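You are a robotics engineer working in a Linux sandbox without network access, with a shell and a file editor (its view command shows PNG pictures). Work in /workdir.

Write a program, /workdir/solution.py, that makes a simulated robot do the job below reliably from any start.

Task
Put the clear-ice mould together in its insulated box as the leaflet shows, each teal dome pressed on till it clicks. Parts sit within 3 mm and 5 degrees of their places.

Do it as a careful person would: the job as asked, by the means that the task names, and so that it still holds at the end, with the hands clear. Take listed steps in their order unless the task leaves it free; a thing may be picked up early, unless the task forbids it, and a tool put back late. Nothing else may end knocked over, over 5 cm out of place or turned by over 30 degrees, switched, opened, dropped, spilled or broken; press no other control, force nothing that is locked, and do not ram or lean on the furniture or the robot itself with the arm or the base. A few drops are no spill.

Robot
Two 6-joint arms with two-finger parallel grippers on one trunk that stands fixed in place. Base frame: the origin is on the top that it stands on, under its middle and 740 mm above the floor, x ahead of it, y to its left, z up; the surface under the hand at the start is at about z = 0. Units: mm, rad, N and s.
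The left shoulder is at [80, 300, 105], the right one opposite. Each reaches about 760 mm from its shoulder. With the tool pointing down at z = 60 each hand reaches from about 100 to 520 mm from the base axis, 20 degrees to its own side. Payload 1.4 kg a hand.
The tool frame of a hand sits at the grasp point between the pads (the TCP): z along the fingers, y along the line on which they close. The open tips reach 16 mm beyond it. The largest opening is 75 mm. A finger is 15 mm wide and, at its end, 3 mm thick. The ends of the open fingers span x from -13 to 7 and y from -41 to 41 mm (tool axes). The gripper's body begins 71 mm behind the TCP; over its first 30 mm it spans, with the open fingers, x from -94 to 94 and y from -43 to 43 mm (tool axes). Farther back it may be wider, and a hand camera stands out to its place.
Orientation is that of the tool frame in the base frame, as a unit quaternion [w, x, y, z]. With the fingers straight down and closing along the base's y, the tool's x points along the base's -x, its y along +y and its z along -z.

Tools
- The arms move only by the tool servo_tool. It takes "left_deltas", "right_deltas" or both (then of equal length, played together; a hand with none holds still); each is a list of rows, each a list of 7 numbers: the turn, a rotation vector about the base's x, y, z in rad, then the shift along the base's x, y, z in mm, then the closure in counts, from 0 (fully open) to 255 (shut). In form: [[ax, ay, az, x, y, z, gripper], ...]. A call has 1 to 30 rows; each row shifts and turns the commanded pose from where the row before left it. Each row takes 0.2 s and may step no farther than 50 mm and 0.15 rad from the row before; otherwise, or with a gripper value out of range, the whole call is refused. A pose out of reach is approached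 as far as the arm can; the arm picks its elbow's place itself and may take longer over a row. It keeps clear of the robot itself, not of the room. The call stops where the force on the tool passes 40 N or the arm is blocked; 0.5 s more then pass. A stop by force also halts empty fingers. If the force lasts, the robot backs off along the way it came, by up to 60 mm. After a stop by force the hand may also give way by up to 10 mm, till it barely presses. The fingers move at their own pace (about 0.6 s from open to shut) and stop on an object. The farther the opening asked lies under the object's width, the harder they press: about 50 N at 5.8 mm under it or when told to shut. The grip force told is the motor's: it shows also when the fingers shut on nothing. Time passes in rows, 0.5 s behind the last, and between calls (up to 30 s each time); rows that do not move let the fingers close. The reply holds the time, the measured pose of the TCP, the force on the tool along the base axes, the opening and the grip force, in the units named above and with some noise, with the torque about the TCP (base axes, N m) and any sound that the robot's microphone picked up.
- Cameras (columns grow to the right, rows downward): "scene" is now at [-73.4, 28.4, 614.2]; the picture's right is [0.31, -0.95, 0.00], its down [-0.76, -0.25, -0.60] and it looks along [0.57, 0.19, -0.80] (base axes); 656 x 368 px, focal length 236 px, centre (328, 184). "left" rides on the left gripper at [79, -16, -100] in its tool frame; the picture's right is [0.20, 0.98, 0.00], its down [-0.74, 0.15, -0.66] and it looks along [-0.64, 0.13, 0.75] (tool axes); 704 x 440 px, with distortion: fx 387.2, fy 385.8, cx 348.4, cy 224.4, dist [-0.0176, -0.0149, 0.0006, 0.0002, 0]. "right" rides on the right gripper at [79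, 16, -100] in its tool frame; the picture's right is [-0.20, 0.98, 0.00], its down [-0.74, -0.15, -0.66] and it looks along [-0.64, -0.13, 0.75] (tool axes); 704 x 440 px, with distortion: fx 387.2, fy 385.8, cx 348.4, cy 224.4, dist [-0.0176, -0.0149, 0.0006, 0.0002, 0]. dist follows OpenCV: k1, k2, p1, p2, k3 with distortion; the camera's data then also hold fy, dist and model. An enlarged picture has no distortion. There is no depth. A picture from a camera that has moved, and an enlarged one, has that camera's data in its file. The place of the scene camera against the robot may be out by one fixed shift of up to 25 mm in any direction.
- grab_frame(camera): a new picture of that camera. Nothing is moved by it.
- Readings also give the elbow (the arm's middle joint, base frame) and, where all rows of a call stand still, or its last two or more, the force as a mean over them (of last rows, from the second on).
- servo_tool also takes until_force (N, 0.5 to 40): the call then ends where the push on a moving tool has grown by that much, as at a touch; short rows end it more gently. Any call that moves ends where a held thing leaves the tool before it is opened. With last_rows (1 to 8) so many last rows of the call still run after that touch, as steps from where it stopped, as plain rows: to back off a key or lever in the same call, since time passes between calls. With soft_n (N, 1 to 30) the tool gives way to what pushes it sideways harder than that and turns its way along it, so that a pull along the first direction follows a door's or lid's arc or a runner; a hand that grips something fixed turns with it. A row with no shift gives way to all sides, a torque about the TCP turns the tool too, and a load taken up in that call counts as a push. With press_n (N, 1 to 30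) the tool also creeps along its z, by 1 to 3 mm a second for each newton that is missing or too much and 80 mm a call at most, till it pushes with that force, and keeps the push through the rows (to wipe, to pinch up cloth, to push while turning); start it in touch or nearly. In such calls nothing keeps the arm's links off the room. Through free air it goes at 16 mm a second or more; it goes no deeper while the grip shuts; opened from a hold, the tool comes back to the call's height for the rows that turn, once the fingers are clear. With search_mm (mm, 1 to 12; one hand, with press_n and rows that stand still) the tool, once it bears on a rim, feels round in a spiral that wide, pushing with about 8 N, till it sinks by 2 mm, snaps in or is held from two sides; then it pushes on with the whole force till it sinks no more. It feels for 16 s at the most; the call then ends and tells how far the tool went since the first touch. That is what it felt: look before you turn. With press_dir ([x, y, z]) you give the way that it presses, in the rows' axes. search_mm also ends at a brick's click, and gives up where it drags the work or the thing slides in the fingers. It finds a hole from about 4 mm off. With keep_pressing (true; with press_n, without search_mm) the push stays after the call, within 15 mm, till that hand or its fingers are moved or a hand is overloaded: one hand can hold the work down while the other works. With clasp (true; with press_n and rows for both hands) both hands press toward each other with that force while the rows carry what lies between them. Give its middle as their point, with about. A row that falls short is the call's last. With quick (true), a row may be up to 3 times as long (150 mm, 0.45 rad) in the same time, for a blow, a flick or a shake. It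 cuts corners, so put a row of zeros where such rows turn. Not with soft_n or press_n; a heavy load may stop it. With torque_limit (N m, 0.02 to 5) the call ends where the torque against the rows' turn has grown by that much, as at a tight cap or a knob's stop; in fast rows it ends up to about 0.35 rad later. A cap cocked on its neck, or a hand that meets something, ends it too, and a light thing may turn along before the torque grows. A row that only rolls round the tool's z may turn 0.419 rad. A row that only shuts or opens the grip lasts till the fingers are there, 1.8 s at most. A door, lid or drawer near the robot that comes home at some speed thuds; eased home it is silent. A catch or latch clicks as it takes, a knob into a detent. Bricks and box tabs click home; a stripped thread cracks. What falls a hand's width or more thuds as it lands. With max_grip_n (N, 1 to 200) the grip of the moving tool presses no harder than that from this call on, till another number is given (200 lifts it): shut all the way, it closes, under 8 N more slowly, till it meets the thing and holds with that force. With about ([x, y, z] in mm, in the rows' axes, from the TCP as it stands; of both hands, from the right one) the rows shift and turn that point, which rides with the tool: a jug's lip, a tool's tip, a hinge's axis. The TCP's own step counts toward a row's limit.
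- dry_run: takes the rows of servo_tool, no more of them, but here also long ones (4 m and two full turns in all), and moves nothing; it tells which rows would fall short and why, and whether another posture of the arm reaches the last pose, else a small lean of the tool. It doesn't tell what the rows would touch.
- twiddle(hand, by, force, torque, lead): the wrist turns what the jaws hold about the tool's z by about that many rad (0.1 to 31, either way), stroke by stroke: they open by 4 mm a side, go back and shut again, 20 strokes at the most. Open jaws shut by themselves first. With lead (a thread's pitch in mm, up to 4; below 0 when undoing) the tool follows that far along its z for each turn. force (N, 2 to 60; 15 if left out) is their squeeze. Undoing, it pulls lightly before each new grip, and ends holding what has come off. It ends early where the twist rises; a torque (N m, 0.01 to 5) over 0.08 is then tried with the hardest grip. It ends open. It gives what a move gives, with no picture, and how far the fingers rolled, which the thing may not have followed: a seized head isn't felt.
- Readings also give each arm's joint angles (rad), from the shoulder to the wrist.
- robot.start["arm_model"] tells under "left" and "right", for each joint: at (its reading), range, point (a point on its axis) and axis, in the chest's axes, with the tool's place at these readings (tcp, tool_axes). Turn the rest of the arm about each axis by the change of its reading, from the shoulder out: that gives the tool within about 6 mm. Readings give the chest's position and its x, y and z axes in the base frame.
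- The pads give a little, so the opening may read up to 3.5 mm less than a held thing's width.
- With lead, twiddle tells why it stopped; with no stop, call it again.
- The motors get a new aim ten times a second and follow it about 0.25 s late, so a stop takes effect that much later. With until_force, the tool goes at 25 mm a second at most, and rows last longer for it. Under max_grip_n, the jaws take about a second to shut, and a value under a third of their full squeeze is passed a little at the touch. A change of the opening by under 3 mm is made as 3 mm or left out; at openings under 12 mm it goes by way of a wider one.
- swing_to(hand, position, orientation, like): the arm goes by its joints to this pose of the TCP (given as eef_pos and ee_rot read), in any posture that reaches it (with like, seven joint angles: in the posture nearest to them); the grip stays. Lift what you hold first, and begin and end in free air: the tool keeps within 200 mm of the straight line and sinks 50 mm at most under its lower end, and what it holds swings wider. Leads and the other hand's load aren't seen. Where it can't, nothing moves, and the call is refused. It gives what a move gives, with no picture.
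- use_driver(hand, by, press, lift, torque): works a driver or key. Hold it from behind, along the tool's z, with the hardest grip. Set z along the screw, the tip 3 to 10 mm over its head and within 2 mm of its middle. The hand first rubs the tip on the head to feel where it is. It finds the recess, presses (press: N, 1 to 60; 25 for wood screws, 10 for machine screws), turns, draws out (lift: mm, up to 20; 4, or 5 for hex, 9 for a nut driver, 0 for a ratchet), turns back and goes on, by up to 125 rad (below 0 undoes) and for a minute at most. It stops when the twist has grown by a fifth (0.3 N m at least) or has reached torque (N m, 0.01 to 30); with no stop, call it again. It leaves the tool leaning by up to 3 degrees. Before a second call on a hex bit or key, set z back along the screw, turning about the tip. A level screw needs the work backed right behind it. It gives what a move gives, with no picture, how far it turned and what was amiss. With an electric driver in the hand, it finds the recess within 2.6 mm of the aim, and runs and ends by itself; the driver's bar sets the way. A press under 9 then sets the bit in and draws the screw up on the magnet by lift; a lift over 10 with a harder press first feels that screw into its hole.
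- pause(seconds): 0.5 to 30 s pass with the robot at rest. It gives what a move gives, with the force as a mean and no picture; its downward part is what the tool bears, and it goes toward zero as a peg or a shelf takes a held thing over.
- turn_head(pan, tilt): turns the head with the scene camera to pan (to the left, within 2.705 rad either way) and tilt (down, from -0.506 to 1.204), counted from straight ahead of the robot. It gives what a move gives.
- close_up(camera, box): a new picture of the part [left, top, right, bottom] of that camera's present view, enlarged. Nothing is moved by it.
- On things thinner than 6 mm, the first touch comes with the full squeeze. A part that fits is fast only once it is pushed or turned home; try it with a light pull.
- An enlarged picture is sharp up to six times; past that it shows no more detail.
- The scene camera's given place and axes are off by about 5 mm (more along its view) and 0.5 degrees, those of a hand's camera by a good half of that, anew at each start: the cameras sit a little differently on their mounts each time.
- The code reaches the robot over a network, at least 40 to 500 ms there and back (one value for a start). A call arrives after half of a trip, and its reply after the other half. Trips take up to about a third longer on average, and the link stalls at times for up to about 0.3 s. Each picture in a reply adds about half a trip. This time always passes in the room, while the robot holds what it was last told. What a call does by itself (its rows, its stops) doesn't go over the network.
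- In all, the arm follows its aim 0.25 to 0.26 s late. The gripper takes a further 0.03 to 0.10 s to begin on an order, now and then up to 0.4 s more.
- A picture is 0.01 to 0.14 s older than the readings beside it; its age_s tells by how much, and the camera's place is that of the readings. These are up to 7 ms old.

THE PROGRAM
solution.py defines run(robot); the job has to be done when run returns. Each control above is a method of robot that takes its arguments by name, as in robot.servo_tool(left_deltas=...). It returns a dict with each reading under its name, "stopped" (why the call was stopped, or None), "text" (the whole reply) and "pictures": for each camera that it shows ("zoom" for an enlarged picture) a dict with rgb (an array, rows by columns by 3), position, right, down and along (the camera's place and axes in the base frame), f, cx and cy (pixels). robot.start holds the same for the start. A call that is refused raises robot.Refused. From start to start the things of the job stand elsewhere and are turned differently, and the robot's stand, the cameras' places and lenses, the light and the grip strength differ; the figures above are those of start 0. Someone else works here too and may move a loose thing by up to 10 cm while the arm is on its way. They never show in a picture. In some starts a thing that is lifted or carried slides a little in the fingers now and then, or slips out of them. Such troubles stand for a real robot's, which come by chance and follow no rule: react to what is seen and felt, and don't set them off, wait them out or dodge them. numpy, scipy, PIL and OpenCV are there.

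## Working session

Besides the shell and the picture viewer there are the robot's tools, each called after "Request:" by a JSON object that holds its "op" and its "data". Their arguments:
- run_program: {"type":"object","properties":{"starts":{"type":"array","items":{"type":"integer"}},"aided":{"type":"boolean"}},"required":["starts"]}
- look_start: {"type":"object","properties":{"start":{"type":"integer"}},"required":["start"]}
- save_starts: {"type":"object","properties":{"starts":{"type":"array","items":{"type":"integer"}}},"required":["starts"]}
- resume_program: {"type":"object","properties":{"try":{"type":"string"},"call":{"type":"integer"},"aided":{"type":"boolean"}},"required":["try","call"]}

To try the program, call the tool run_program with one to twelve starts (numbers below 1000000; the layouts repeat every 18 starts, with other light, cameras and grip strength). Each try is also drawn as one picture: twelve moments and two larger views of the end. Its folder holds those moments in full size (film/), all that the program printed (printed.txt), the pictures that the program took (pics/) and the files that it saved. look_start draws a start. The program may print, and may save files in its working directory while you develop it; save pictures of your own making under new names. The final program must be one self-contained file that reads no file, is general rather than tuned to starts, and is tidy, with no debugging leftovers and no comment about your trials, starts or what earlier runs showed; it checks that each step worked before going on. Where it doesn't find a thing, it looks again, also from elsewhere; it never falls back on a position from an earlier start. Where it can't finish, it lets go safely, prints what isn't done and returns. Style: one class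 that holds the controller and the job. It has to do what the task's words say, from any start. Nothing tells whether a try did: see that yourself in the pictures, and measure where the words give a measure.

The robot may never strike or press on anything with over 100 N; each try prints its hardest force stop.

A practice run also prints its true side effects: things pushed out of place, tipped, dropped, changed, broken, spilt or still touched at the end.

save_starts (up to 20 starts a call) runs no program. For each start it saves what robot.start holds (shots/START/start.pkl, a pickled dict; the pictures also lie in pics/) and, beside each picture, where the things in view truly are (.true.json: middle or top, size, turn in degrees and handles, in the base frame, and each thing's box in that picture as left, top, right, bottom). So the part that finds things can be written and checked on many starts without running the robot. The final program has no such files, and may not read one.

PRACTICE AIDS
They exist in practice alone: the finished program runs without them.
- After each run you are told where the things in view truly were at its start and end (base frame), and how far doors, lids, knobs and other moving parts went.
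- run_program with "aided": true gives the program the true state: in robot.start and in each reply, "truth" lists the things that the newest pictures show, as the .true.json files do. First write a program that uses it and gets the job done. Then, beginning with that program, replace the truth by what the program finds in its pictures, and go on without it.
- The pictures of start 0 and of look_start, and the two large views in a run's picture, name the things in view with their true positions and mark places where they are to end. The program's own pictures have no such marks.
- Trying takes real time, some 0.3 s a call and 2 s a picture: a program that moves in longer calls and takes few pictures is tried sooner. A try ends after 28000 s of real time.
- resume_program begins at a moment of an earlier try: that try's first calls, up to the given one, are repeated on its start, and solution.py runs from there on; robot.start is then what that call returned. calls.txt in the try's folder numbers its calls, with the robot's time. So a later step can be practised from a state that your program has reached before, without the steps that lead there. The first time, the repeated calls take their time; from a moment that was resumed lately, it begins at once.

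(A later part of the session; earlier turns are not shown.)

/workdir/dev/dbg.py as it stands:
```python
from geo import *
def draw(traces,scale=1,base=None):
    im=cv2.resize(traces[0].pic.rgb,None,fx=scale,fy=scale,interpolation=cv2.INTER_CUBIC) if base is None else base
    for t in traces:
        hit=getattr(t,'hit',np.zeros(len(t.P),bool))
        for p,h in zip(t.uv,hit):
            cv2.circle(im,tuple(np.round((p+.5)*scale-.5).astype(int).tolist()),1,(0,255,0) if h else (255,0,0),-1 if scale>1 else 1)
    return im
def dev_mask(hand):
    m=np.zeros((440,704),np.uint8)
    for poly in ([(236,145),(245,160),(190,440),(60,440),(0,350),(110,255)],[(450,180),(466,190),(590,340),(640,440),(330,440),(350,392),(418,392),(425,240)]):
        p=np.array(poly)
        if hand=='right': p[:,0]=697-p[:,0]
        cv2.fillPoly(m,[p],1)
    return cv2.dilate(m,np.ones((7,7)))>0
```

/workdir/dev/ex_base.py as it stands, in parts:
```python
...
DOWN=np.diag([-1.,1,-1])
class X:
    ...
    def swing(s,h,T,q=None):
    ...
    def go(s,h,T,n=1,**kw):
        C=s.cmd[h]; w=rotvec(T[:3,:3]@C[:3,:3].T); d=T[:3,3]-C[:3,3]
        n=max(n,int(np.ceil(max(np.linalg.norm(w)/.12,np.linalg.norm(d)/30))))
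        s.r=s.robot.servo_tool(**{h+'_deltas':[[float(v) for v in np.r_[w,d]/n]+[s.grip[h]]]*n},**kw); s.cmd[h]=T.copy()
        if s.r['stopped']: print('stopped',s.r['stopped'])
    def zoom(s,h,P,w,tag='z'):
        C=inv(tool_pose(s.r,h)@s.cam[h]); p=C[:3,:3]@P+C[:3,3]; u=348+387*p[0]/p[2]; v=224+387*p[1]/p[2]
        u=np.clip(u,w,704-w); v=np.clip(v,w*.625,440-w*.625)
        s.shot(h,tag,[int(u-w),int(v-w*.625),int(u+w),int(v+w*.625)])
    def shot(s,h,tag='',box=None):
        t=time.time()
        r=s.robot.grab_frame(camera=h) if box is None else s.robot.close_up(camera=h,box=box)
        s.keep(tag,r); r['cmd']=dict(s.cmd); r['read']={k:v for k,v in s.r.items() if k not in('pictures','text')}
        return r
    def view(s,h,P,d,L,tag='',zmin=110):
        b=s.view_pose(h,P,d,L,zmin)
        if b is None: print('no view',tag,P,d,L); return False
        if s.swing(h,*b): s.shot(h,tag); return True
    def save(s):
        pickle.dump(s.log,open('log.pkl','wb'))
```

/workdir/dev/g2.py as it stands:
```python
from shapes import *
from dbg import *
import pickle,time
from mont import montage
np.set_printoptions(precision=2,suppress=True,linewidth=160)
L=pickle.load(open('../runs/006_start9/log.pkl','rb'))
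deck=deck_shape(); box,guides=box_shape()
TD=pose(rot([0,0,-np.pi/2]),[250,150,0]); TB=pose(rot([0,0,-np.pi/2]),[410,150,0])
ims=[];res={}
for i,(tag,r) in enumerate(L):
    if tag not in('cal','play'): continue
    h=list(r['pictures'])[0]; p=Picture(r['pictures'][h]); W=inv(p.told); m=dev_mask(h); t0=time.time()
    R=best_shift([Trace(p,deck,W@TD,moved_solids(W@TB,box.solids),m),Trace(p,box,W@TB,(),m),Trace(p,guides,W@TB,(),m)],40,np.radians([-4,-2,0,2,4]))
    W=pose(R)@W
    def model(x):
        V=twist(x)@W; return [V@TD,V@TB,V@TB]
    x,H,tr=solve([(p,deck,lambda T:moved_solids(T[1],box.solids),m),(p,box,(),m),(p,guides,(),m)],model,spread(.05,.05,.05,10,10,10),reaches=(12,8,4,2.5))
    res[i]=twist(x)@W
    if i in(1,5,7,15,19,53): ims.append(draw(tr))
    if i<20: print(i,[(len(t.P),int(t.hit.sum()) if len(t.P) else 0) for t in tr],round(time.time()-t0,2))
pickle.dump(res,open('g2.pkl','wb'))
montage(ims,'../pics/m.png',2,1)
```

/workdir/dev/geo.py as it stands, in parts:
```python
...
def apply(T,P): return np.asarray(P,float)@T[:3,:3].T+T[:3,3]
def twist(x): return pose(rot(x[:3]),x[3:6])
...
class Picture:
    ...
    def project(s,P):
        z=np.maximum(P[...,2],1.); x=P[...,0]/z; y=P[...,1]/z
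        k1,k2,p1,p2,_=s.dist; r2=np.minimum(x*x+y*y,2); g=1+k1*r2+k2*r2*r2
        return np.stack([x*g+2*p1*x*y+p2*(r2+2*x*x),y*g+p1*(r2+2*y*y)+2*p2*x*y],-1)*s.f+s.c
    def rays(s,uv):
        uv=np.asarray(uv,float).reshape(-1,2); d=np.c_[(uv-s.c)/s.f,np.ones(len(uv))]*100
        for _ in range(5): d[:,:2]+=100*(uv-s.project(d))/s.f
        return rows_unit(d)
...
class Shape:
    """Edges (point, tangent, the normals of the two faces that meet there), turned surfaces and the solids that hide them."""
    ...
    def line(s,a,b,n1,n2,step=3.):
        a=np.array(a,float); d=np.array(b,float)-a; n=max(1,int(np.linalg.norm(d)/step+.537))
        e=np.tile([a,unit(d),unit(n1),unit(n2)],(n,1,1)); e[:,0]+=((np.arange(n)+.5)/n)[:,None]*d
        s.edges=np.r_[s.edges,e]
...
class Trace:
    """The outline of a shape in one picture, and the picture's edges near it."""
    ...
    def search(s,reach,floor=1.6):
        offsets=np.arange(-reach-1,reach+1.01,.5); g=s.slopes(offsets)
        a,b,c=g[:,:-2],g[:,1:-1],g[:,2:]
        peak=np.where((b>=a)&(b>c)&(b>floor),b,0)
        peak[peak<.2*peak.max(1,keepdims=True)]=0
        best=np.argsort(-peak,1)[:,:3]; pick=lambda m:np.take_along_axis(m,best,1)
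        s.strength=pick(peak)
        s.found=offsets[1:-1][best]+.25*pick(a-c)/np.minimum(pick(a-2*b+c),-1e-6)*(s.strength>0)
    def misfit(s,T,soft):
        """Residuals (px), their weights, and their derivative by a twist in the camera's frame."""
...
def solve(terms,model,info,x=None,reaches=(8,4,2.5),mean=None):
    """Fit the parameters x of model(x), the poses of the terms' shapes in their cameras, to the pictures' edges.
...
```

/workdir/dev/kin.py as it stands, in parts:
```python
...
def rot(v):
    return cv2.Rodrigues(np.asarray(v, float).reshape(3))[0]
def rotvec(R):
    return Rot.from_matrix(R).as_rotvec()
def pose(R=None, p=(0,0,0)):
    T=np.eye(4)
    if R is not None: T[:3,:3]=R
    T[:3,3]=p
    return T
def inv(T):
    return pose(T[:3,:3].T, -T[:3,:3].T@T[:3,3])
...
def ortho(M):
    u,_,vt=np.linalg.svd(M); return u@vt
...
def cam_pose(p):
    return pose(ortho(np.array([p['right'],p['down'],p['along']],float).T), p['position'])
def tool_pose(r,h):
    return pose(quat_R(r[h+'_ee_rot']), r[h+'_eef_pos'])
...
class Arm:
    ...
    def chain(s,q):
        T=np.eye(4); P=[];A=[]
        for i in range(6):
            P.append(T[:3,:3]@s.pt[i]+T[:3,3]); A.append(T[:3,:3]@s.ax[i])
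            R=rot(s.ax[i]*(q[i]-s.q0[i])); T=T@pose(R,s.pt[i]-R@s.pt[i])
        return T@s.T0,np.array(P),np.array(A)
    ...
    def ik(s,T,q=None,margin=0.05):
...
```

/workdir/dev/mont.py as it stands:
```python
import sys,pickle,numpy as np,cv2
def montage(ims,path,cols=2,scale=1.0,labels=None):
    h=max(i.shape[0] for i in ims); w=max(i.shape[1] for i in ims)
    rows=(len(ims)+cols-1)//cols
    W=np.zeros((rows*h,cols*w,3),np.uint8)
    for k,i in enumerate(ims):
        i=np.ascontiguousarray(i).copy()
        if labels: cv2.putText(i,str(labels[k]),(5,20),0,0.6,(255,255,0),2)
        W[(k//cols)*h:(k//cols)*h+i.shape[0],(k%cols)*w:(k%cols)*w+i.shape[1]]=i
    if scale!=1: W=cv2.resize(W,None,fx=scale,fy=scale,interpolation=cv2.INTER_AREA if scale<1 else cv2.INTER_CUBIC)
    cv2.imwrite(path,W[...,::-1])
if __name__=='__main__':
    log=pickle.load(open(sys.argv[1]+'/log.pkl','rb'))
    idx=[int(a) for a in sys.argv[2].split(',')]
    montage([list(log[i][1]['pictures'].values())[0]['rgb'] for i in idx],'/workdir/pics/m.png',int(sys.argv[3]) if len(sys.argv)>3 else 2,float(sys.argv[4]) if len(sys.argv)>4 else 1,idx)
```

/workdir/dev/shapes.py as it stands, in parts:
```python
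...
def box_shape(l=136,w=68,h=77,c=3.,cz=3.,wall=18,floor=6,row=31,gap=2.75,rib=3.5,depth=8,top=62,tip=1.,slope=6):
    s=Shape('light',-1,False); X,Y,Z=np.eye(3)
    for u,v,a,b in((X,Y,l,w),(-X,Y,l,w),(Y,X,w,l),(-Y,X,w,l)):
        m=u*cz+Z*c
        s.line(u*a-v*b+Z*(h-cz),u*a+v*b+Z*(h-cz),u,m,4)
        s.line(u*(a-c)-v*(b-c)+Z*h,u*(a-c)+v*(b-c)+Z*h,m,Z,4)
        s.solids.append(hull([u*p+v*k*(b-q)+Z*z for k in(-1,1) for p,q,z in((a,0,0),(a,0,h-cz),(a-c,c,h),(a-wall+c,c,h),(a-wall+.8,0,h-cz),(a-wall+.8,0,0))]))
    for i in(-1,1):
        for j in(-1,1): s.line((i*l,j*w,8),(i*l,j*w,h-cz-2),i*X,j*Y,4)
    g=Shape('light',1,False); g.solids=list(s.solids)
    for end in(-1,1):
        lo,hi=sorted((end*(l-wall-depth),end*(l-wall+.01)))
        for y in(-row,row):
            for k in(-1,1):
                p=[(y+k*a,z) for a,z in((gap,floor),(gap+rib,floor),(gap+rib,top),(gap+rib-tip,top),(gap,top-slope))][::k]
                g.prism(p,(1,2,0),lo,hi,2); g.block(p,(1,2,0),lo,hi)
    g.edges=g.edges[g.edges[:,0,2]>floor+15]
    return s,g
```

View /workdir/pics/m.png

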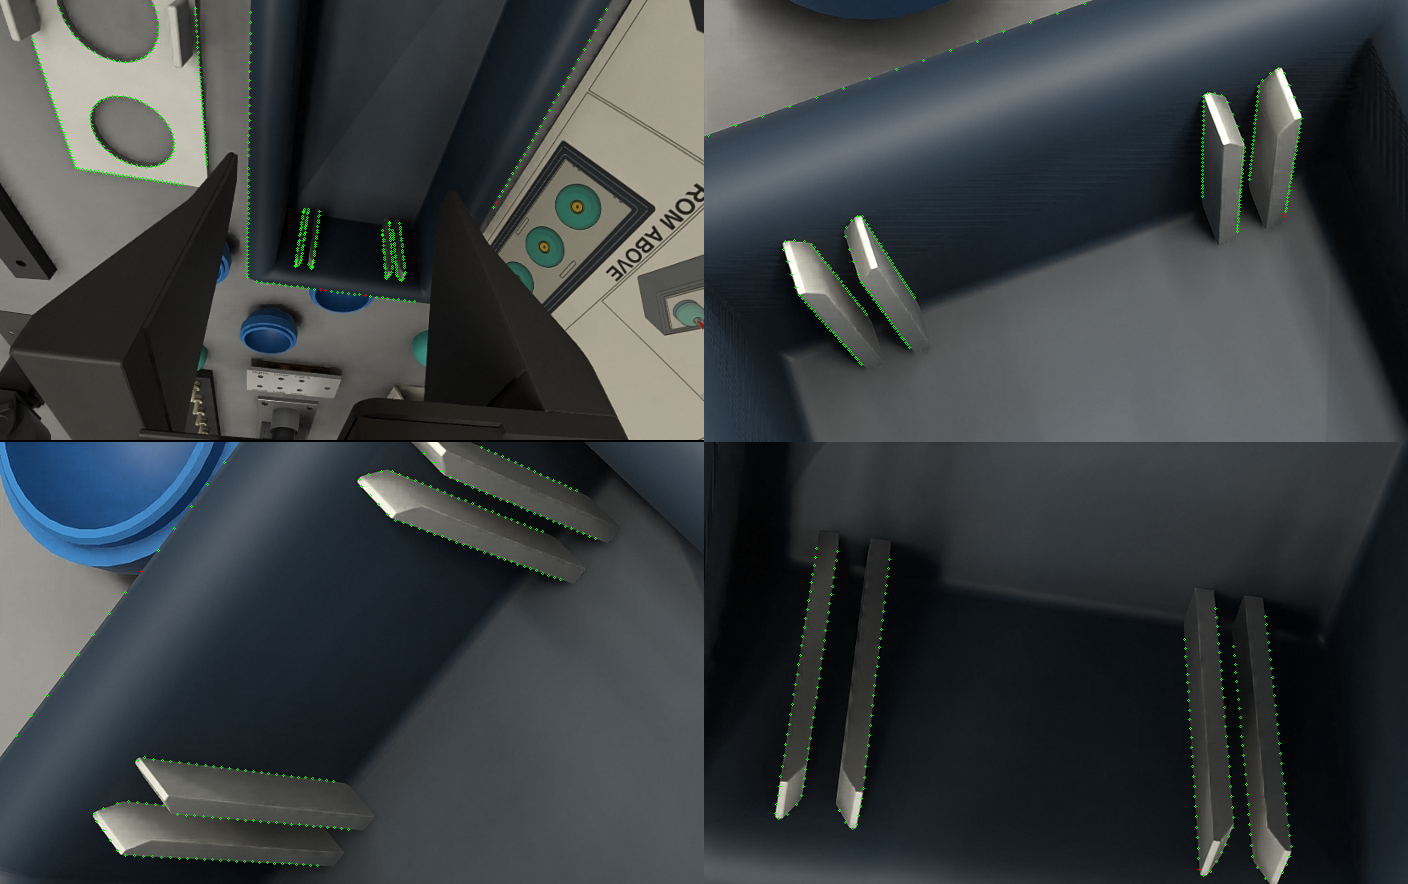

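```bash
cd /workdir/dev && sed -i 's/^def deck_shape.*/def deck_shape(l=117,w=48.92,t=6,pitch=78.05,r=27.6,tab=(15,40,45,26)):/; s/^def box_shape.*/def box_shape(l=135.54,w=67.57,h=77.1,c=4.45,cz=4.3,wall=17.74,floor=15,row=31,gap=2.5,rib=3.27,depth=7.73,top=70.6,tip=1.06,slope=3.9):/; s/floor+15/floor+8/' shapes.py && sed -i '/^montage/d; /if i<20/d' g2.py && python3 g2.py && cat > k1.py <<'E'
from geo import *
import pickle
np.set_printoptions(precision=1,suppress=True,linewidth=180)
L=pickle.load(open('../runs/006_start9/log.pkl','rb')); cams=pickle.load(open('g2.pkl','rb'))
S=L[0][1]
for i,W in cams.items():
    r=L[i][1]; h=list(r['pictures'])[0]; C=cam_pose(r['pictures'][h]); Ct=inv(W); a=Arm(S,h)
    M=inv(tool_pose(S,h))@cam_pose(S['pictures'][h])
    T=C@inv(M); Tt=Ct@inv(M)
    q,e=a.ik(T,margin=-.3); qt,e2=a.ik(Tt,q,margin=-.3); qr=np.array(r['read'][h+'_joint angles'])[J]
    print(i,h[0],np.round(q,2)*57.3,'dp',Tt[:3,3]-T[:3,3],'dr',np.degrees(rotvec(Tt[:3,:3]@T[:3,:3].T)),'dq',np.round(1000*(qt-q)).astype(int),np.round(1000*(qr-q)).astype(int))
E
python3 k1.py
```

```text
1 l [10.9 33.2 71.6 81.4 34.4 63. ] dp [4.5 1.1 0.1] dr [0.3 2.4 0.4] dq [ -6  39 -55  56  -3   2] [ 0  4 -7  5 -2 -2]
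3 l [ 9.7 30.4 80.2 81.9 34.4 21.2] dp [4.  0.5 0.7] dr [0.4 2.3 0.4] dq [ -4  36 -46  47   0   5] [ 1  2 -6  6  0 -2]
5 l [ 30.4  21.8  73.3  81.9  87.7 -61.3] dp [ 3.4  5.7 -3.3] dr [1.4 2.1 0.8] dq [-17  46 -49  47   3  -3] [-1  0  1  2 -1 -1]
7 l [-7.4 20.6 80.2 81.9 63.6 71.1] dp [ 1.2 -0.7 -0.6] dr [-1.   2.4  0.7] dq [ -3  34 -34  39 -13   9] [ 0  5 -7  3  0 -1]
9 l [ 5.2 17.2 81.9 84.2 81.4 26.4] dp [ 0.5  1.1 -0.8] dr [-0.1  2.2  0.8] dq [ -8  34 -32  36  -6   5] [ 0  2 -5  3  0 -1]
15 l [ 32.1 -10.9 109.4  83.1  76.2  63.6] dp [ 1.8  4.7 -3.2] dr [1.5 2.  0.9] dq [-22  28  -6  23   4  -6] [-3  2 -3  1  0 -4]
16 l [ 25.2  -3.4 104.9  83.7  68.8  52.7] dp [ 1.7  2.3 -1.6] dr [1.2 1.9 0.6] dq [-11  29 -15  25   5   1] [ 0  4 -5  3  0 -3]
17 l [ 33.2 -17.8 115.7  85.4  84.2   8.6] dp [ 2.5  5.3 -2.6] dr [1.4 1.7 1. ] dq [-32  29  -1  12   5 -15] [-1  2 -2 -1  0 -1]
18 l [ 43.5 -11.5 111.7  83.1  83.7  17.8] dp [ 3.9  7.4 -2.4] dr [2.2 1.4 0.9] dq [-33  29  -4  21  12 -17] [ 0  2 -1  1  0 -3]
19 l [ 12.  -13.2 114.6  83.1  83.7 -53.3] dp [ 1.3  1.5 -2.4] dr [0.4 1.7 0.8] dq [-11  32 -10   8   0   3] [ 1 -1 -1  2  0 -1]
20 l [ 41.8  -2.3 102.6  82.5  80.8  51.6] dp [ 3.5  6.8 -3.2] dr [2.  1.6 0.9] dq [-26  27  -8  26  10 -10] [ 0  3 -3  1 -1 -3]
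21 l [ 11.5  -1.7 107.7  84.2  57.3  15.5] dp [ 2.4  1.1 -0.1] dr [0.4 1.9 0.7] dq [ -9  29 -17  21   0   3] [ 1  2 -5  3  0 -2]
22 l [ 33.8 -17.8 114.6  82.5  77.9  41.8] dp [ 1.9  5.3 -3. ] dr [1.6 2.  0.8] dq [-27  30  -4  21   5 -13] [-1  3 -3  1 -1 -1]
23 l [ 8.   5.2 98.6 83.1 60.2 78.5] dp [ 1.8  1.  -0.1] dr [-0.1  2.   0.7] dq [ -8  25 -20  27  -7   4] [-2  3 -5  2 -1 -4]
24 l [ 10.9 -13.2 115.2  79.1  85.4 -80.8] dp [ 0.5  1.6 -3.4] dr [0.  1.9 1. ] dq [-14  34 -11  11  -6   4] [ 0 -1  0  2  0 -3]
25 l [ 21.8  -9.7 110.6  83.7  92.8 -67. ] dp [ 2.1  3.1 -2.5] dr [0.5 1.6 0.9] dq [-20  31 -12   9  -1  -4] [-1 -1  0  2  1 -2]
26 l [-12.6   3.4 116.9  80.8  34.4  53.9] dp [ 3.9 -2.2  2.8] dr [-1.2  1.8  0.4] dq [  8  22 -17  16 -19  16] [-1  5 -6  2  1 -3]
27 l [ 21.2  -8.6 112.9  81.9  73.3   0. ] dp [ 1.8  3.3 -1.7] dr [0.9 1.8 0.9] dq [-18  30  -9  15   4  -2] [ 2  2 -1  2 -1  0]
28 l [ 24.6  -8.6 112.9  81.9  73.3   0. ] dp [ 2.4  4.1 -1.8] dr [1.1 1.7 1. ] dq [-21  30  -9  16   6  -4] [ 0  1 -3  3 -1 -1]
29 l [ 21.8  -8.6 112.9  81.9  73.3  -0. ] dp [ 1.5  2.7 -1.4] dr [1.  1.8 0.6] dq [-14  30 -11  16   5  -2] [ 0  2 -4  3 -1  0]
30 l [ 18.3  -8.6 112.9  81.9  73.3  -0.6] dp [ 1.1  1.9 -1.3] dr [0.8 1.9 0.6] dq [-10  31 -11  16   3   0] [ 2  3 -3  2  1  0]
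31 l [ 21.2  -8.6 112.9  81.9  73.3  -0. ] dp [ 2.1  3.7 -1.5] dr [1.  1.8 0.9] dq [-20  31 -11  16   5  -3] [ 0  3 -2  2 -1 -2]
32 l [ 21.2  -5.7 112.9  81.9  73.3  -0. ] dp [ 2.2  3.7 -0.8] dr [0.9 1.7 1. ] dq [-20  30 -13  18   5  -3] [ 1  3 -3  2 -1 -1]
33 l [ 21.2  -8.  112.9  81.9  73.3  -0. ] dp [ 2.1  3.7 -1.4] dr [0.9 1.8 0.9] dq [-20  31 -11  17   5  -3] [ 0  2 -3  2 -1 -1]
34 l [ 21.2 -11.5 112.3  82.5  73.3  -0. ] dp [ 1.7  3.8 -2.3] dr [0.9 1.9 0.9] dq [-21  30  -7  14   4  -5] [ 0  1 -2  1  0 -1]
35 l [ 21.2  -9.7 112.9  81.9  73.3  -0. ] dp [ 2.1  3.7 -1.5] dr [0.9 1.8 1. ] dq [-21  30 -10  16   4  -4] [-1  2 -2  1  0 -1]
36 l [ 21.2  -9.7 114.6  81.9  73.3  -0. ] dp [ 2.6  3.4 -1.1] dr [0.9 1.7 1. ] dq [-21  32 -13  16   4  -3] [ 1  3 -4  1 -1  0]
37 l [ 21.2  -9.2 112.9  81.9  73.3  -0. ] dp [ 2.1  3.8 -1.4] dr [0.9 1.8 0.9] dq [-21  30 -11  17   4  -4] [ 1  2 -3  2  1 -1]
38 l [ 21.2  -9.2 110.   81.9  73.3  -0. ] dp [ 1.9  3.8 -1.7] dr [0.9 1.8 0.9] dq [-20  29 -11  18   4  -3] [ 0  2 -3  3  0  0]
39 l [ 21.2  -9.2 111.7  81.9  73.3  -0. ] dp [ 2.2  3.7 -1.4] dr [0.9 1.7 0.9] dq [-20  30 -11  17   4  -4] [ 0  3 -3  2 -1 -1]
40 l [ 21.2  -9.2 111.7  85.4  73.3  -0. ] dp [ 2.5  3.1 -1.2] dr [0.9 1.6 1. ] dq [-20  29 -11  14   4  -2] [ 1  2 -1  0  0  1]
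41 l [ 21.2  -9.2 111.7  83.1  73.3  -0. ] dp [ 1.4  3.6 -1. ] dr [1.  1.9 0.9] dq [-19  30 -11  20   4  -2] [ 1  3 -3  5  0 -1]
42 l [ 21.2  -9.2 111.7  79.6  73.3  -0. ] dp [ 0.9  3.6 -1.5] dr [1.  2.  0.8] dq [-17  30 -11  20   4  -3] [ 1  2 -2  2  0  0]
43 l [ 21.2  -9.2 111.7  81.9  73.3  -0.6] dp [ 2.1  2.9 -1.5] dr [0.9 1.7 0.7] dq [-15  30 -12  15   5  -2] [ 2  3 -3  0  0 -1]
44 l [ 21.2  -9.2 111.7  81.9  76.2  -0.6] dp [ 2.   3.4 -1.7] dr [0.8 1.8 0.9] dq [-20  30 -10  15   2  -4] [ 1  2 -1  0 -2 -1]
45 l [ 21.2  -9.2 111.7  81.9  75.1  -0.6] dp [ 2.2  3.9 -1.4] dr [1.  1.7 0.9] dq [-19  30 -12  17   7  -3] [ 1  2 -3  3  2 -2]
46 l [ 21.2  -9.2 111.7  81.9  71.6  -0.6] dp [ 2.2  3.8 -1.7] dr [1.1 1.7 0.9] dq [-18  29 -10  16   7  -2] [ 1  2 -2  3  2 -1]
47 l [ 21.2  -9.2 111.7  81.9  72.8  -0.6] dp [ 1.7  3.  -1.4] dr [0.8 1.8 0.8] dq [-17  29 -11  16   3  -3] [ 1  2 -2  3 -2 -1]
48 l [ 21.2  -9.2 111.7  81.9  73.3   2.3] dp [ 2.1  3.5 -1.5] dr [0.9 1.7 0.8] dq [-19  29 -11  16   4  -5] [ 0  1 -3  3  0 -3]
49 l [ 21.2  -9.2 111.7  81.9  73.3   0.6] dp [ 2.   3.4 -1.5] dr [0.9 1.7 1. ] dq [-19  29 -10  16   4  -2] [ 0  1 -2  0  0 -1]
50 l [ 21.2  -9.2 111.7  81.9  73.3  -3.4] dp [ 1.9  3.2 -1.4] dr [0.9 1.8 0.9] dq [-17  30 -11  16   4  -2] [ 1  1 -2  3  0  1]
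51 l [ 21.2  -9.2 111.7  81.9  73.3  -1.1] dp [ 2.2  3.8 -1.8] dr [0.8 1.7 0.8] dq [-21  30 -10  15   3  -7] [ 0  1 -3  3 -1 -4]
52 r [40.7 37.8 71.1 73.3 30.9 47. ] dp [-0.7  1.2  1. ] dr [0.6 0.  0.4] dq [  3   6  -8   5  -8 -10] [ 0  1  4 -4 -2 -1]
53 r [40.7 34.4 76.2 79.1 32.7 32.7] dp [-0.8  2.2  0.3] dr [ 0.9 -0.1  0.3] dq [  4   2  -1  -8 -10  -6] [ 1  1  2 -2 -2 -1]
54 r [50.4 29.8 70.5 66.5 55.6 75.1] dp [-2.7  1.1 -2. ] dr [0.1 0.2 1. ] dq [  5  10  -6   6  -7 -14] [-2 -2  4 -4 -1 -1]
55 r [37.2 44.7 60.2 70.5 29.8 73.9] dp [2.9 0.5 0.5] dr [0.4 0.1 0.2] dq [ -3  19 -32  21  -8 -13] [-1 -1  9 -7 -1 -1]
56 r [38.4 44.7 60.7 81.4 29.8 43.5] dp [1.9 0.5 0.7] dr [ 0.7 -0.1  0. ] dq [ -3   7 -10   2  -8  -9] [-1  0  4 -4 -1 -2]
57 r [43.  30.9 71.6 81.9 48.1 16. ] dp [-2.1  1.3 -0.1] dr [0.6 0.  0.6] dq [ 5 -1  5 -6 -8 -8] [ 0  3 -3  1 -1 -1]
58 r [40.7 35.  69.9 78.5 37.2 47.6] dp [-1.6  1.3  0.7] dr [ 0.7 -0.2  0.5] dq [ 4 -1  1 -5 -7 -8] [ 0  0  3 -3 -2 -2]
59 r [55.  30.9 65.9 74.5 63.  67.6] dp [-3.1  0.9 -2.7] dr [-0.   0.4  1. ] dq [  5   9   0   2  -7 -13] [-1 -1  3 -2 -1 -2]
```

```bash
cd /workdir/dev && cat > ex4.py <<'E'
def run(robot):
    x=X(robot)
    x.swing('right',pose(DOWN,[330,-294,160]))
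    for P,w in (([238,-148,13],60),([288,-33,16],70),([250,-238,18],70)):
        for d,L in(((.5,.6,-.22),300),((.5,.5,-.5),280)):
            if x.view('right',P,d,L,'round',zmin=45): x.zoom('right',np.array(P),w)
            x.swing('right',pose(DOWN,[250,-294,160]))
    x.swing('left',pose(DOWN,[330,294,160]))
    x.swing('left',pose(rot([0,0,-.9])@DOWN,[170,60,150]))
    x.swing('right',pose(DOWN,[160,-230,150]))
    for g in (0,60,130,190,245):
        x.grip={'left':g,'right':g}
        for h in('left','right'):
            x.go(h,x.cmd[h],4); x.shot(h,'fing%d'%g)
        print(g,x.r['left_finger_gap'],x.r['right_finger_gap'])
    x.grip={'left':0,'right':0}; x.go('left',x.cmd['left'],4); x.go('right',x.cmd['right'],4)
    for yaw in(0,-np.pi/2):
        x.swing('left',pose(rot([0,0,yaw-.2])@DOWN,[250,130,120]))
        for d in((0.1,1,-.15),(0,1,-.5)):
            if x.view('right',[250,130,170],d,330,'gripper'): x.zoom('right',np.array([250,130,150]),130)
    x.swing('right',pose(DOWN,[250,-294,160]))
    h='left'; x.grip[h]=255
    T=pose(rot([0,0,-.5])@rot([0,-.5,0])@DOWN,[300,270,60]); x.swing(h,T)
    rec=[]
    for dz in list(range(-30,-100,-8))+[-60,-30,0]:
        x.go(h,pose(T[:3,:3],T[:3,3]+[0,0,dz]),3); x.go(h,x.cmd[h],3); rec.append((x.cmd[h],{k:v for k,v in x.r.items() if k!='pictures'}))
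        if x.r['left_contact_force'][2]>30 or x.r['stopped']: break
    x.go(h,T,3)
    pickle.dump(rec,open('press.pkl','wb'))
    x.save()
E
cat kin.py ex_base.py ex4.py > ../solution.py
```

```text
(no output)
```

Request:
{"op": "run_program", "data": {"starts": [9]}}

```text
start 9: the program ran to its end; ended at 74 s after 85 calls; force stops 0; side effects: none; picture: runs/007_start9/film.png
truly, at the start (base frame, mm): long baffle middle [362.0, 442.0, 34.0], turned -160.0 degrees; short baffle middle [325.0, 351.0, 34.0], turned -160.0 degrees; long baffle middle [374.0, 408.0, 34.0], turned -160.0 degrees; short baffle middle [449.0, 397.0, 34.0], turned -160.0 degrees; mould deck middle [250.0, 150.0, 13.0], turned -90.0 degrees; lower ball mould middle [288.0, -33.0, 16.0], turned 84.0 degrees; overflow vent middle [40.0, -86.0, 13.0], turned 108.0 degrees; lower ball mould middle [417.0, -46.0, 16.0], turned -173.0 degrees; overflow vent middle [142.0, -224.0, 13.0], turned 57.0 degrees; lower ball mould middle [355.0, -140.0, 16.0], turned 159.0 degrees; overflow vent middle [238.0, -148.0, 13.0], turned 5.0 degrees; upper ball mould middle [145.0, 195.0, 18.0], turned 93.0 degrees; upper ball mould middle [250.0, -238.0, 18.0], turned -4.0 degrees; upper ball mould middle [549.0, -153.0, 18.0], turned 114.0 degrees; button plate middle [390.0, -265.0, 17.0], turned 0.0 degrees; plate rest middle [390.0, -265.0, 7.0], turned 0.0 degrees
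truly, at the end (base frame, mm): long baffle middle [362.0, 442.0, 34.0], turned -160.0 degrees; short baffle middle [325.0, 351.0, 34.0], turned -160.0 degrees; long baffle middle [374.0, 408.0, 34.0], turned -160.0 degrees; short baffle middle [449.0, 397.0, 34.0], turned -160.0 degrees; mould deck middle [250.0, 150.0, 13.0], turned -90.0 degrees; lower ball mould middle [288.0, -33.0, 16.0], turned 84.0 degrees; overflow vent middle [40.0, -86.0, 13.0], turned 108.0 degrees; lower ball mould middle [417.0, -46.0, 16.0], turned -173.0 degrees; overflow vent middle [142.0, -224.0, 13.0], turned 57.0 degrees; lower ball mould middle [355.0, -140.0, 16.0], turned 159.0 degrees; overflow vent middle [238.0, -148.0, 13.0], turned 5.0 degrees; upper ball mould middle [145.0, 195.0, 18.0], turned 93.0 degrees; upper ball mould middle [250.0, -238.0, 18.0], turned -4.0 degrees; upper ball mould middle [549.0, -153.0, 18.0], turned 114.0 degrees; valve spool middle [264.0, -305.0, 22.0], turned 90.0 degrees; valve spring middle [216.0, -305.0, 16.0], turned 90.0 degrees
no view round [238, -148, 13] (0.5, 0.6, -0.22) 300
refused it found no way there; nothing moved
no view round [288, -33, 16] (0.5, 0.6, -0.22) 300
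no view round [250, -238, 18] (0.5, 0.6, -0.22) 300
refused it found no way there; nothing moved
0 75.0 75.0
60 57.0 57.0
130 37.0 37.0
190 19.0 19.0
245 2.0 2.0
```

```bash
cd /workdir/dev; python3 - <<'E'
from kin import *
import pickle
np.set_printoptions(precision=1,suppress=True,linewidth=180)
L=pickle.load(open('../runs/007_start9/log.pkl','rb')); print([(i,t) for i,(t,r) in enumerate(L)])
a=Arm(L[0][1],'left'); rec=pickle.load(open('../runs/007_start9/press.pkl','rb')); E=[];TQ=[]
for C,r in rec:
    M=tool_pose(r,'left'); q,_=a.ik(M); qc,_=a.ik(C,q); T,P,A=a.chain(q); F=np.array(r['left_mean force'])
    tau=-(np.cross(A,T[:3,3]-P)@F/1000+A@r['left_torque']); E.append(qc-q); TQ.append(tau)
    print(C[2,3],M[:3,3],np.degrees(rotvec(M[:3,:3]@C[:3,:3].T)),F,np.round(1000*(qc-q)),np.round(tau,2).tolist())
E=np.array(E);TQ=np.array(TQ); print((E*TQ).sum(0)/(E*E).sum(0))
E
```

```text
[(0, 'start'), (1, 'round'), (2, 'z'), (3, 'fing0'), (4, 'fing0'), (5, 'fing60'), (6, 'fing60'), (7, 'fing130'), (8, 'fing130'), (9, 'fing190'), (10, 'fing190'), (11, 'fing245'), (12, 'fing245'), (13, 'gripper'), (14, 'z'), (15, 'gripper'), (16, 'z'), (17, 'gripper'), (18, 'z'), (19, 'gripper'), (20, 'z')]
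30.0 [300.5 271.7  34.8] [ 0.8 -0.4 -0.2] [ 0.1 -0.2  0.4] [ -3.  12.  12. -20. -13.   7.] [-0.05, 0.07, 0.14, 0.03, 0.04, -0.01]
22.0 [300.7 271.8  26.5] [ 0.8 -0.4 -0.2] [ 0.1 -0.3  1.2] [ -3.  11.  11. -18. -13.   7.] [-0.04, 0.27, 0.41, 0.12, 0.05, -0.02]
14.0 [300.9 271.4  22.1] [ 0.7 -0.2 -0.2] [-2.7  1.1  8.3] [ -3.  17.  24. -39. -12.   6.] [0.17, 1.58, 1.55, -0.1, -0.08, 0.03]
6.0 [300.8 271.   21.5] [ 0.7 -0.2 -0.2] [-6.2  1.8 18.6] [ -5.  35.  45. -77. -13.   5.] [0.24, 3.46, 3.37, -0.3, 0.03, -0.04]
-2.0 [299.7 271.4  18.7] [ 0.6 -0.1 -0.1] [-9.5  2.6 26.2] [  -2.   53.   58. -111.  -10.    5.] [0.32, 4.78, 4.42, -0.6, 0.04, -0.06]
-10.0 [299.3 271.2  17.5] [0.3 0.  0. ] [-13.9   4.   36.7] [   2.   74.   75. -150.   -4.    3.] [0.41, 6.57, 5.9, -1.02, 0.13, -0.04]
[-23.8  88.8  75.5   5.7  -2.1  -3.5]
```

```bash
cd /workdir; python3 dev/mont.py runs/007_start9 3,5,9,11,14,18
```

```text
(no output)
```

View /workdir/pics/m.png

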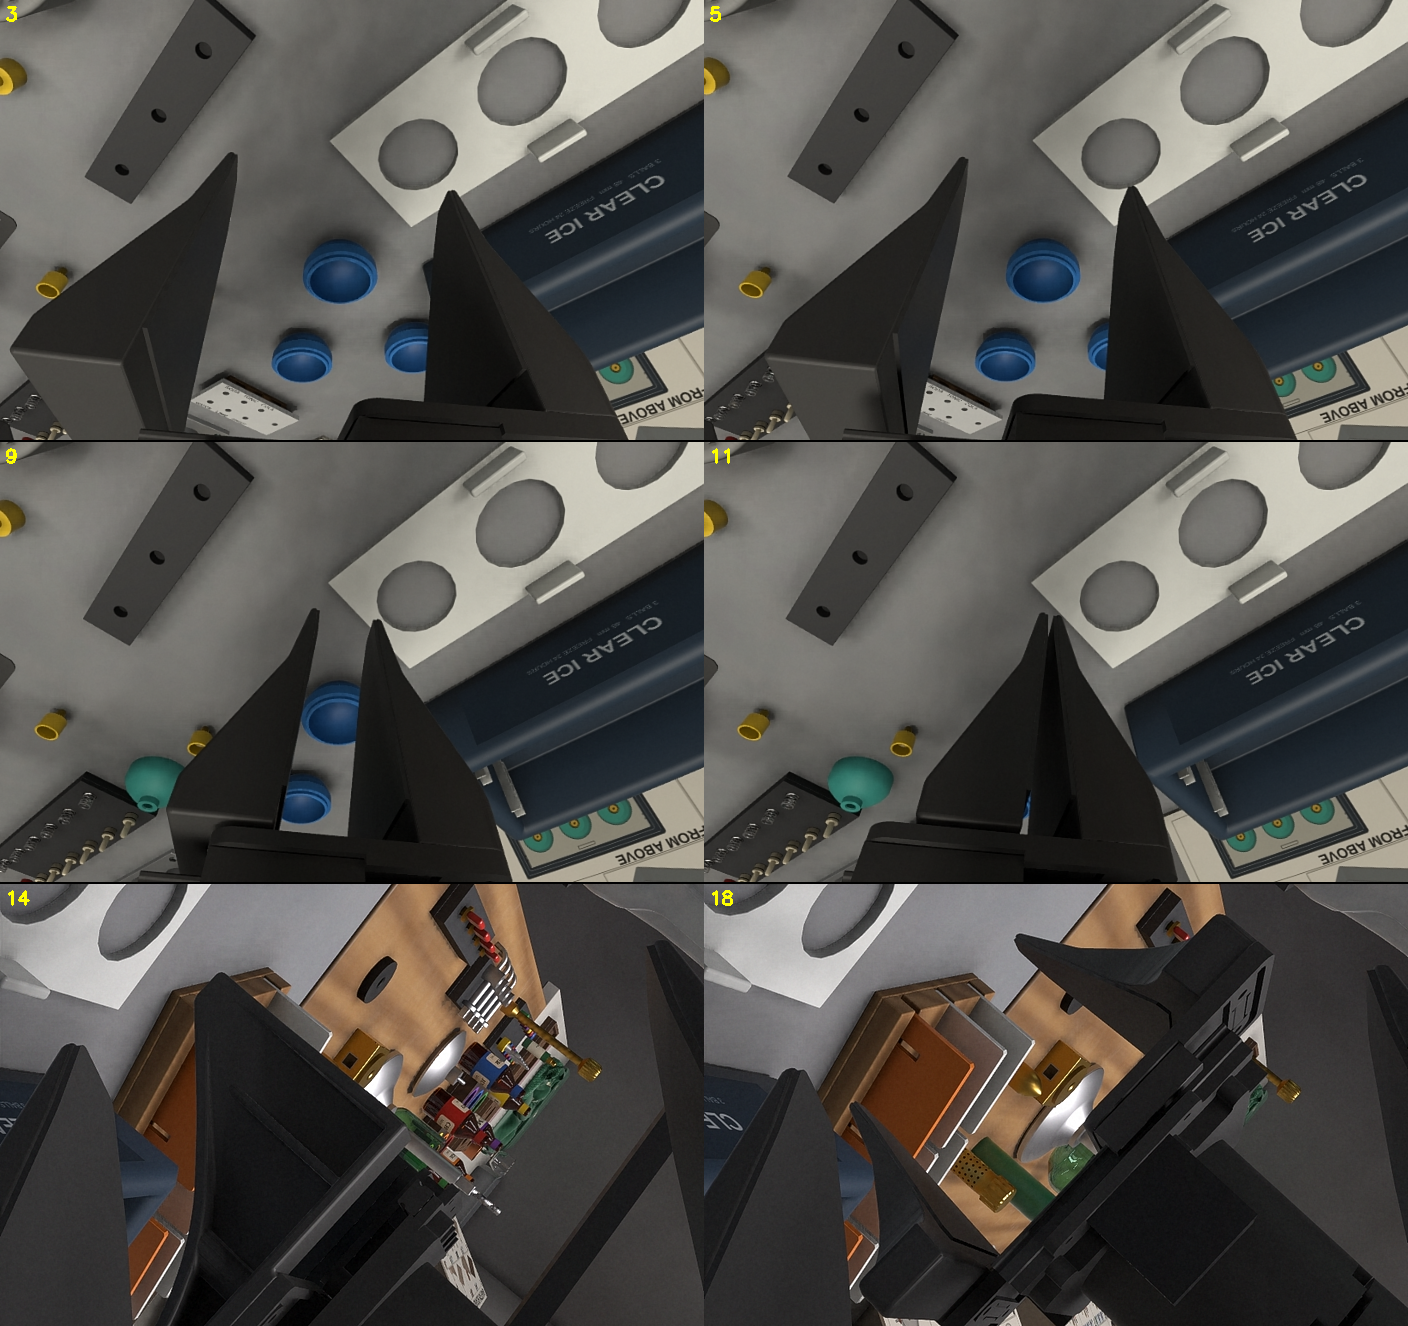

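```bash
cd /workdir/dev; cat > f1.py <<'E'
from geo import *
import pickle
np.set_printoptions(precision=1,suppress=True,linewidth=180)
L=pickle.load(open('../runs/007_start9/log.pkl','rb'))
p=Picture(L[3][1]['pictures']['left'])
M=np.mean([inv(tool_pose(s,'left'))@cam_pose(s['pictures']['left']) for s in [pickle.load(open(f'../shots/{k}/start.pkl','rb')) for k in range(18)]],0); print(np.round(M,4).tolist())
Mr=np.mean([inv(tool_pose(s,'right'))@cam_pose(s['pictures']['right']) for s in [pickle.load(open(f'../shots/{k}/start.pkl','rb')) for k in range(18)]],0); print(np.round(Mr,4).tolist())
def tri(a,b,dy):
    d=p.rays([a,b])@M[:3,:3].T
    t=np.linalg.lstsq(np.c_[d[0],-d[1]],[0,dy,0],rcond=None)[0]; return M[:3,3]+t[0]*d[0]
def onp(a,y):
    d=p.rays([a])[0]@M[:3,:3].T; return M[:3,3]+d*(y-M[1,3])/d[1]
for a,b in(((231,153),(339,172)),((217,181),(320,217)),((23,324),(224,339)),((10,348),(213,372)),((122,360),(322,388))): print('L',tri(a,b,-36.5))
for a,b in(((455,191),(357,174)),((490,246),(373,224)),((575,335),(448,328)),((615,410),(459,376))): print('R',tri(a,b,36.5))
for a in((447,193),(437,222),(430,290),(425,395),(455,200),(540,405)): print('Ri',onp(a,37.5))
for a in((237,158),(230,210),(182,430),(160,430),(143,328)): print('Li',onp(a,-37.5))
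print(tri((355,402),(170,384),36.5),tri((615,410),(455,397),36.5))
E
python3 f1.py
```

```text
[[0.2023, -0.7386, -0.6431, 78.6012], [0.9793, 0.1527, 0.1326, -16.2237], [0.0002, -0.6566, 0.7542, -99.5939], [0.0, 0.0, 0.0, 1.0]]
[[-0.2029, -0.7383, -0.6433, 78.7515], [0.9792, -0.1532, -0.133, 16.3727], [-0.0003, -0.6569, 0.754, -100.3695], [0.0, 0.0, 0.0, 1.0]]
L [  5.8 -40.8  12.5]
L [ -1.3 -43.7   5.5]
L [  8.  -62.9 -59.2]
L [  5.6 -63.8 -62.9]
L [  8.2 -43.1 -63.9]
R [ 4.9 38.7 14.3]
R [  7.6  42.1 -16.3]
R [  2.2  62.1 -41.3]
R [  8.2  56.8 -64.5]
Ri [ 1.6 37.5 17.1]
Ri [-10.5  37.5  14.3]
Ri [-27.9  37.5  -5.6]
Ri [-47.6  37.5 -37. ]
Ri [ 4.9 37.5  8.7]
Ri [  9.8  37.5 -65.4]
Li [  8.6 -37.5   5.9]
Li [ -5.4 -37.5  -3.2]
Li [-36.2 -37.5 -59. ]
Li [-12.6 -37.5 -67.8]
Li [ 20.5 -37.5 -64.4]
[  1.2   1.2 -64.1] [  8.8  56.2 -64.7]
```

```bash
cd /workdir/dev; cat > f2.py <<'E'
from geo import *
import pickle
from mont import montage
L=pickle.load(open('../runs/007_start9/log.pkl','rb'))
a=L[3][1]['pictures']['left']['rgb']; g=lambda im:np.clip(255*(im/255.)**.6,0,255).astype(np.uint8)
ims=[]
for x0,y0 in((180,140),(405,175)):
    im=cv2.resize(g(a[y0:y0+90,x0:x0+100]),None,fx=6,fy=6,interpolation=cv2.INTER_CUBIC); ims.append(im)
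montage(ims,'../pics/m.png',2)
E
python3 f2.py
```

```text
(no output)
```

View /workdir/pics/m.png

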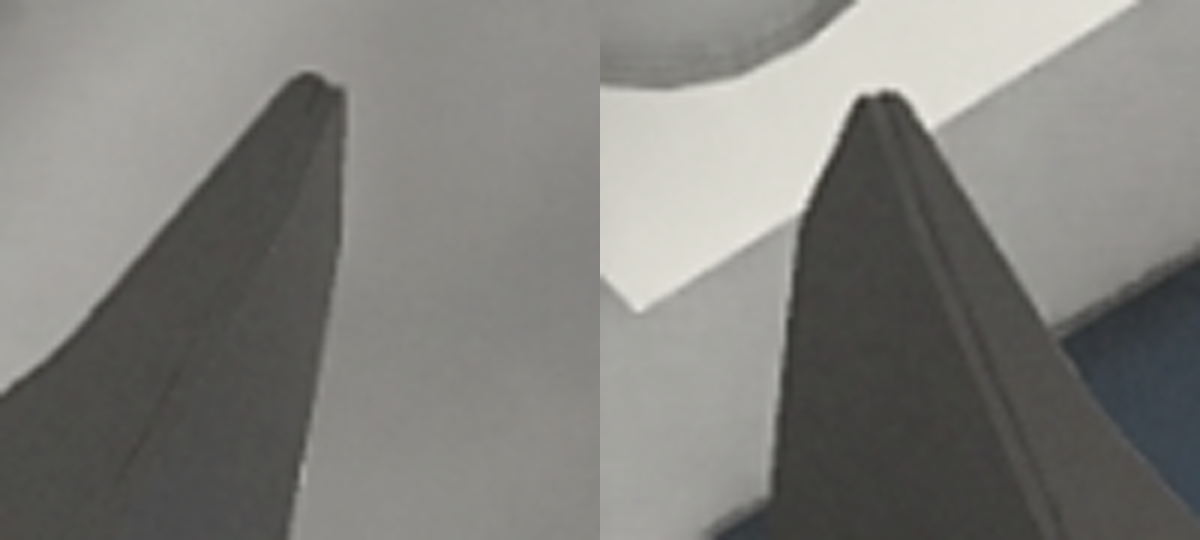

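```bash
cd /workdir/dev; cat > f3.py <<'E'
from geo import *
from dbg import *
import pickle
from mont import montage
np.set_printoptions(precision=2,suppress=True,linewidth=180)
L=pickle.load(open('../runs/007_start9/log.pkl','rb'))
def nominal(h):
    k=1 if h=='left' else -1
    return pose(ortho(np.array([[.2026*k,-.7384,-.6432],[.9793,.153*k,.1328*k],[0,-.6568,.7541]])),[78.7,-16.3*k,-100])
def fingers(v,gap):
    s=Shape('light',-1,False)
    inner=v[:8].reshape(4,2); outer=v[8:].reshape(4,3)
    for k in(-1,1):
        I=[np.array([x,k*gap/2,z]) for x,z in inner]; O=[np.array([x,k*(gap/2+t),z]) for x,t,z in outer]
        for a,b in zip(I[:-1],I[1:]):
            d=b-a; s.line(a+.12*d,b-.12*d,(0,-k,0),(d[2],0,-d[0]),np.linalg.norm(d)*.76/10)
        for a,b in zip(O[:-1],O[1:]):
            d=b-a; s.line(a+.15*d,b-.15*d,(1,0,0),(-.6,k,0),np.linalg.norm(d)*.7/10)
        d=O[0]-I[0]; s.line(I[0]+.2*d,O[0]-.2*d,(1,0,0),(0,0,1),np.linalg.norm(d)*.2)
    return s
v=np.array([3,16,-8,14,-24,-6,-43,-42, 4,3,15.5, 5,4.5,-4, 7,10,-24, 7,23,-54.]); v0=v.copy()
obs=[]; 
for k in range(18):
    s=pickle.load(open(f'../shots/{k}/start.pkl','rb'))
    for h in('left','right'): obs.append((Picture(s['pictures'][h]),(k,h),75))
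for i,g in((3,75),(4,75),(5,57),(6,57),(7,37),(8,37)):
    h=list(L[i][1]['pictures'])[0]; obs.append((Picture(L[i][1]['pictures'][h]),(9,h),g))
keys=sorted({o[1] for o in obs}); X={k:np.zeros(6) for k in keys}; n=len(v)
pri=np.r_[[1/.004**2]*3,[1/2**2]*3]
for reach in(14,14,12,12,10,8,8,6,5,4,4,3,3,2.5):
    H=np.diag(np.r_[np.full(n,.1),np.tile(pri,len(keys))]); g=H@np.r_[v-v0,np.concatenate([X[k] for k in keys])]; trs=[]
    sh={gp:fingers(v,gp) for gp in(75,57,37)}; dP={gp:[(fingers(v+1e-3*d,gp).edges[:,0]-sh[gp].edges[:,0]) for d in np.eye(n)] for gp in sh}
    for pic,key,gp in obs:
        W=twist(X[key])@inv(nominal(key[1])); t=Trace(pic,sh[gp],W,spacing=1); t.search(reach); trs.append(t)
        e,w,Jc=t.misfit(W,.35*reach*(reach>3)); u0=pic.project(apply(W,t.P))
        Js=np.array([((pic.project(apply(W,t.P+d[t.index]))-u0)*t.n).sum(1)/1e-3 for d in dP[gp]]).T
        ix=np.r_[np.arange(n),n+6*keys.index(key)+np.arange(6)]; Jm=np.c_[Js,Jc]
        H[np.ix_(ix,ix)]+=Jm.T@(w[:,None]*Jm); g[ix]+=Jm.T@(w*e)
    d=-np.linalg.solve(H,g); v+=d[:n]
    for a,k in enumerate(keys): X[k]+=d[n+6*a:n+6*a+6]
print(v[:8].reshape(4,2).round(2).tolist(),v[8:].reshape(4,3).round(2).tolist()); print(np.array([t.hit.mean() for t in trs]))
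A=np.array([X[k] for k in keys]); print(np.degrees(A[:,:3].std(0)),A[:,3:].std(0),A[:,3:].mean(0),np.abs(A[:,3:]).max(0)); print(X[9,'left'],X[9,'right'])
montage([draw([trs[i]]) for i in(0,7,-4,-1)],'../pics/m.png',2)
E
python3 f3.py
```

```text
[[4.93, 15.69], [-5.49, 15.6], [-18.05, 1.42], [-46.85, -39.28]] [[5.72, 2.59, 16.03], [5.85, 7.45, -11.62], [6.17, 12.2, -23.67], [6.0, 24.77, -53.23]]
[0.87 0.94 0.69 0.89 0.57 0.91 0.67 0.76 0.63 0.75 0.87 0.74 0.71 0.89 0.62 0.93 0.49 0.94 0.71 0.93 0.64 0.91 0.84 0.89 0.83 0.37 0.55 0.86 0.87 0.52 0.6  0.93 0.6  0.94 0.53
 0.75 0.83 0.92 0.83 0.89 0.9  0.95]
[0.14 0.1  0.17] [1.46 1.65 2.99] [-0.58 -0.06  0.02] [3.1  3.5  7.19]
[-0.   -0.   -0.   -1.42  1.09 -1.54] [-0.   -0.   -0.   -2.11  1.7  -0.64]
```

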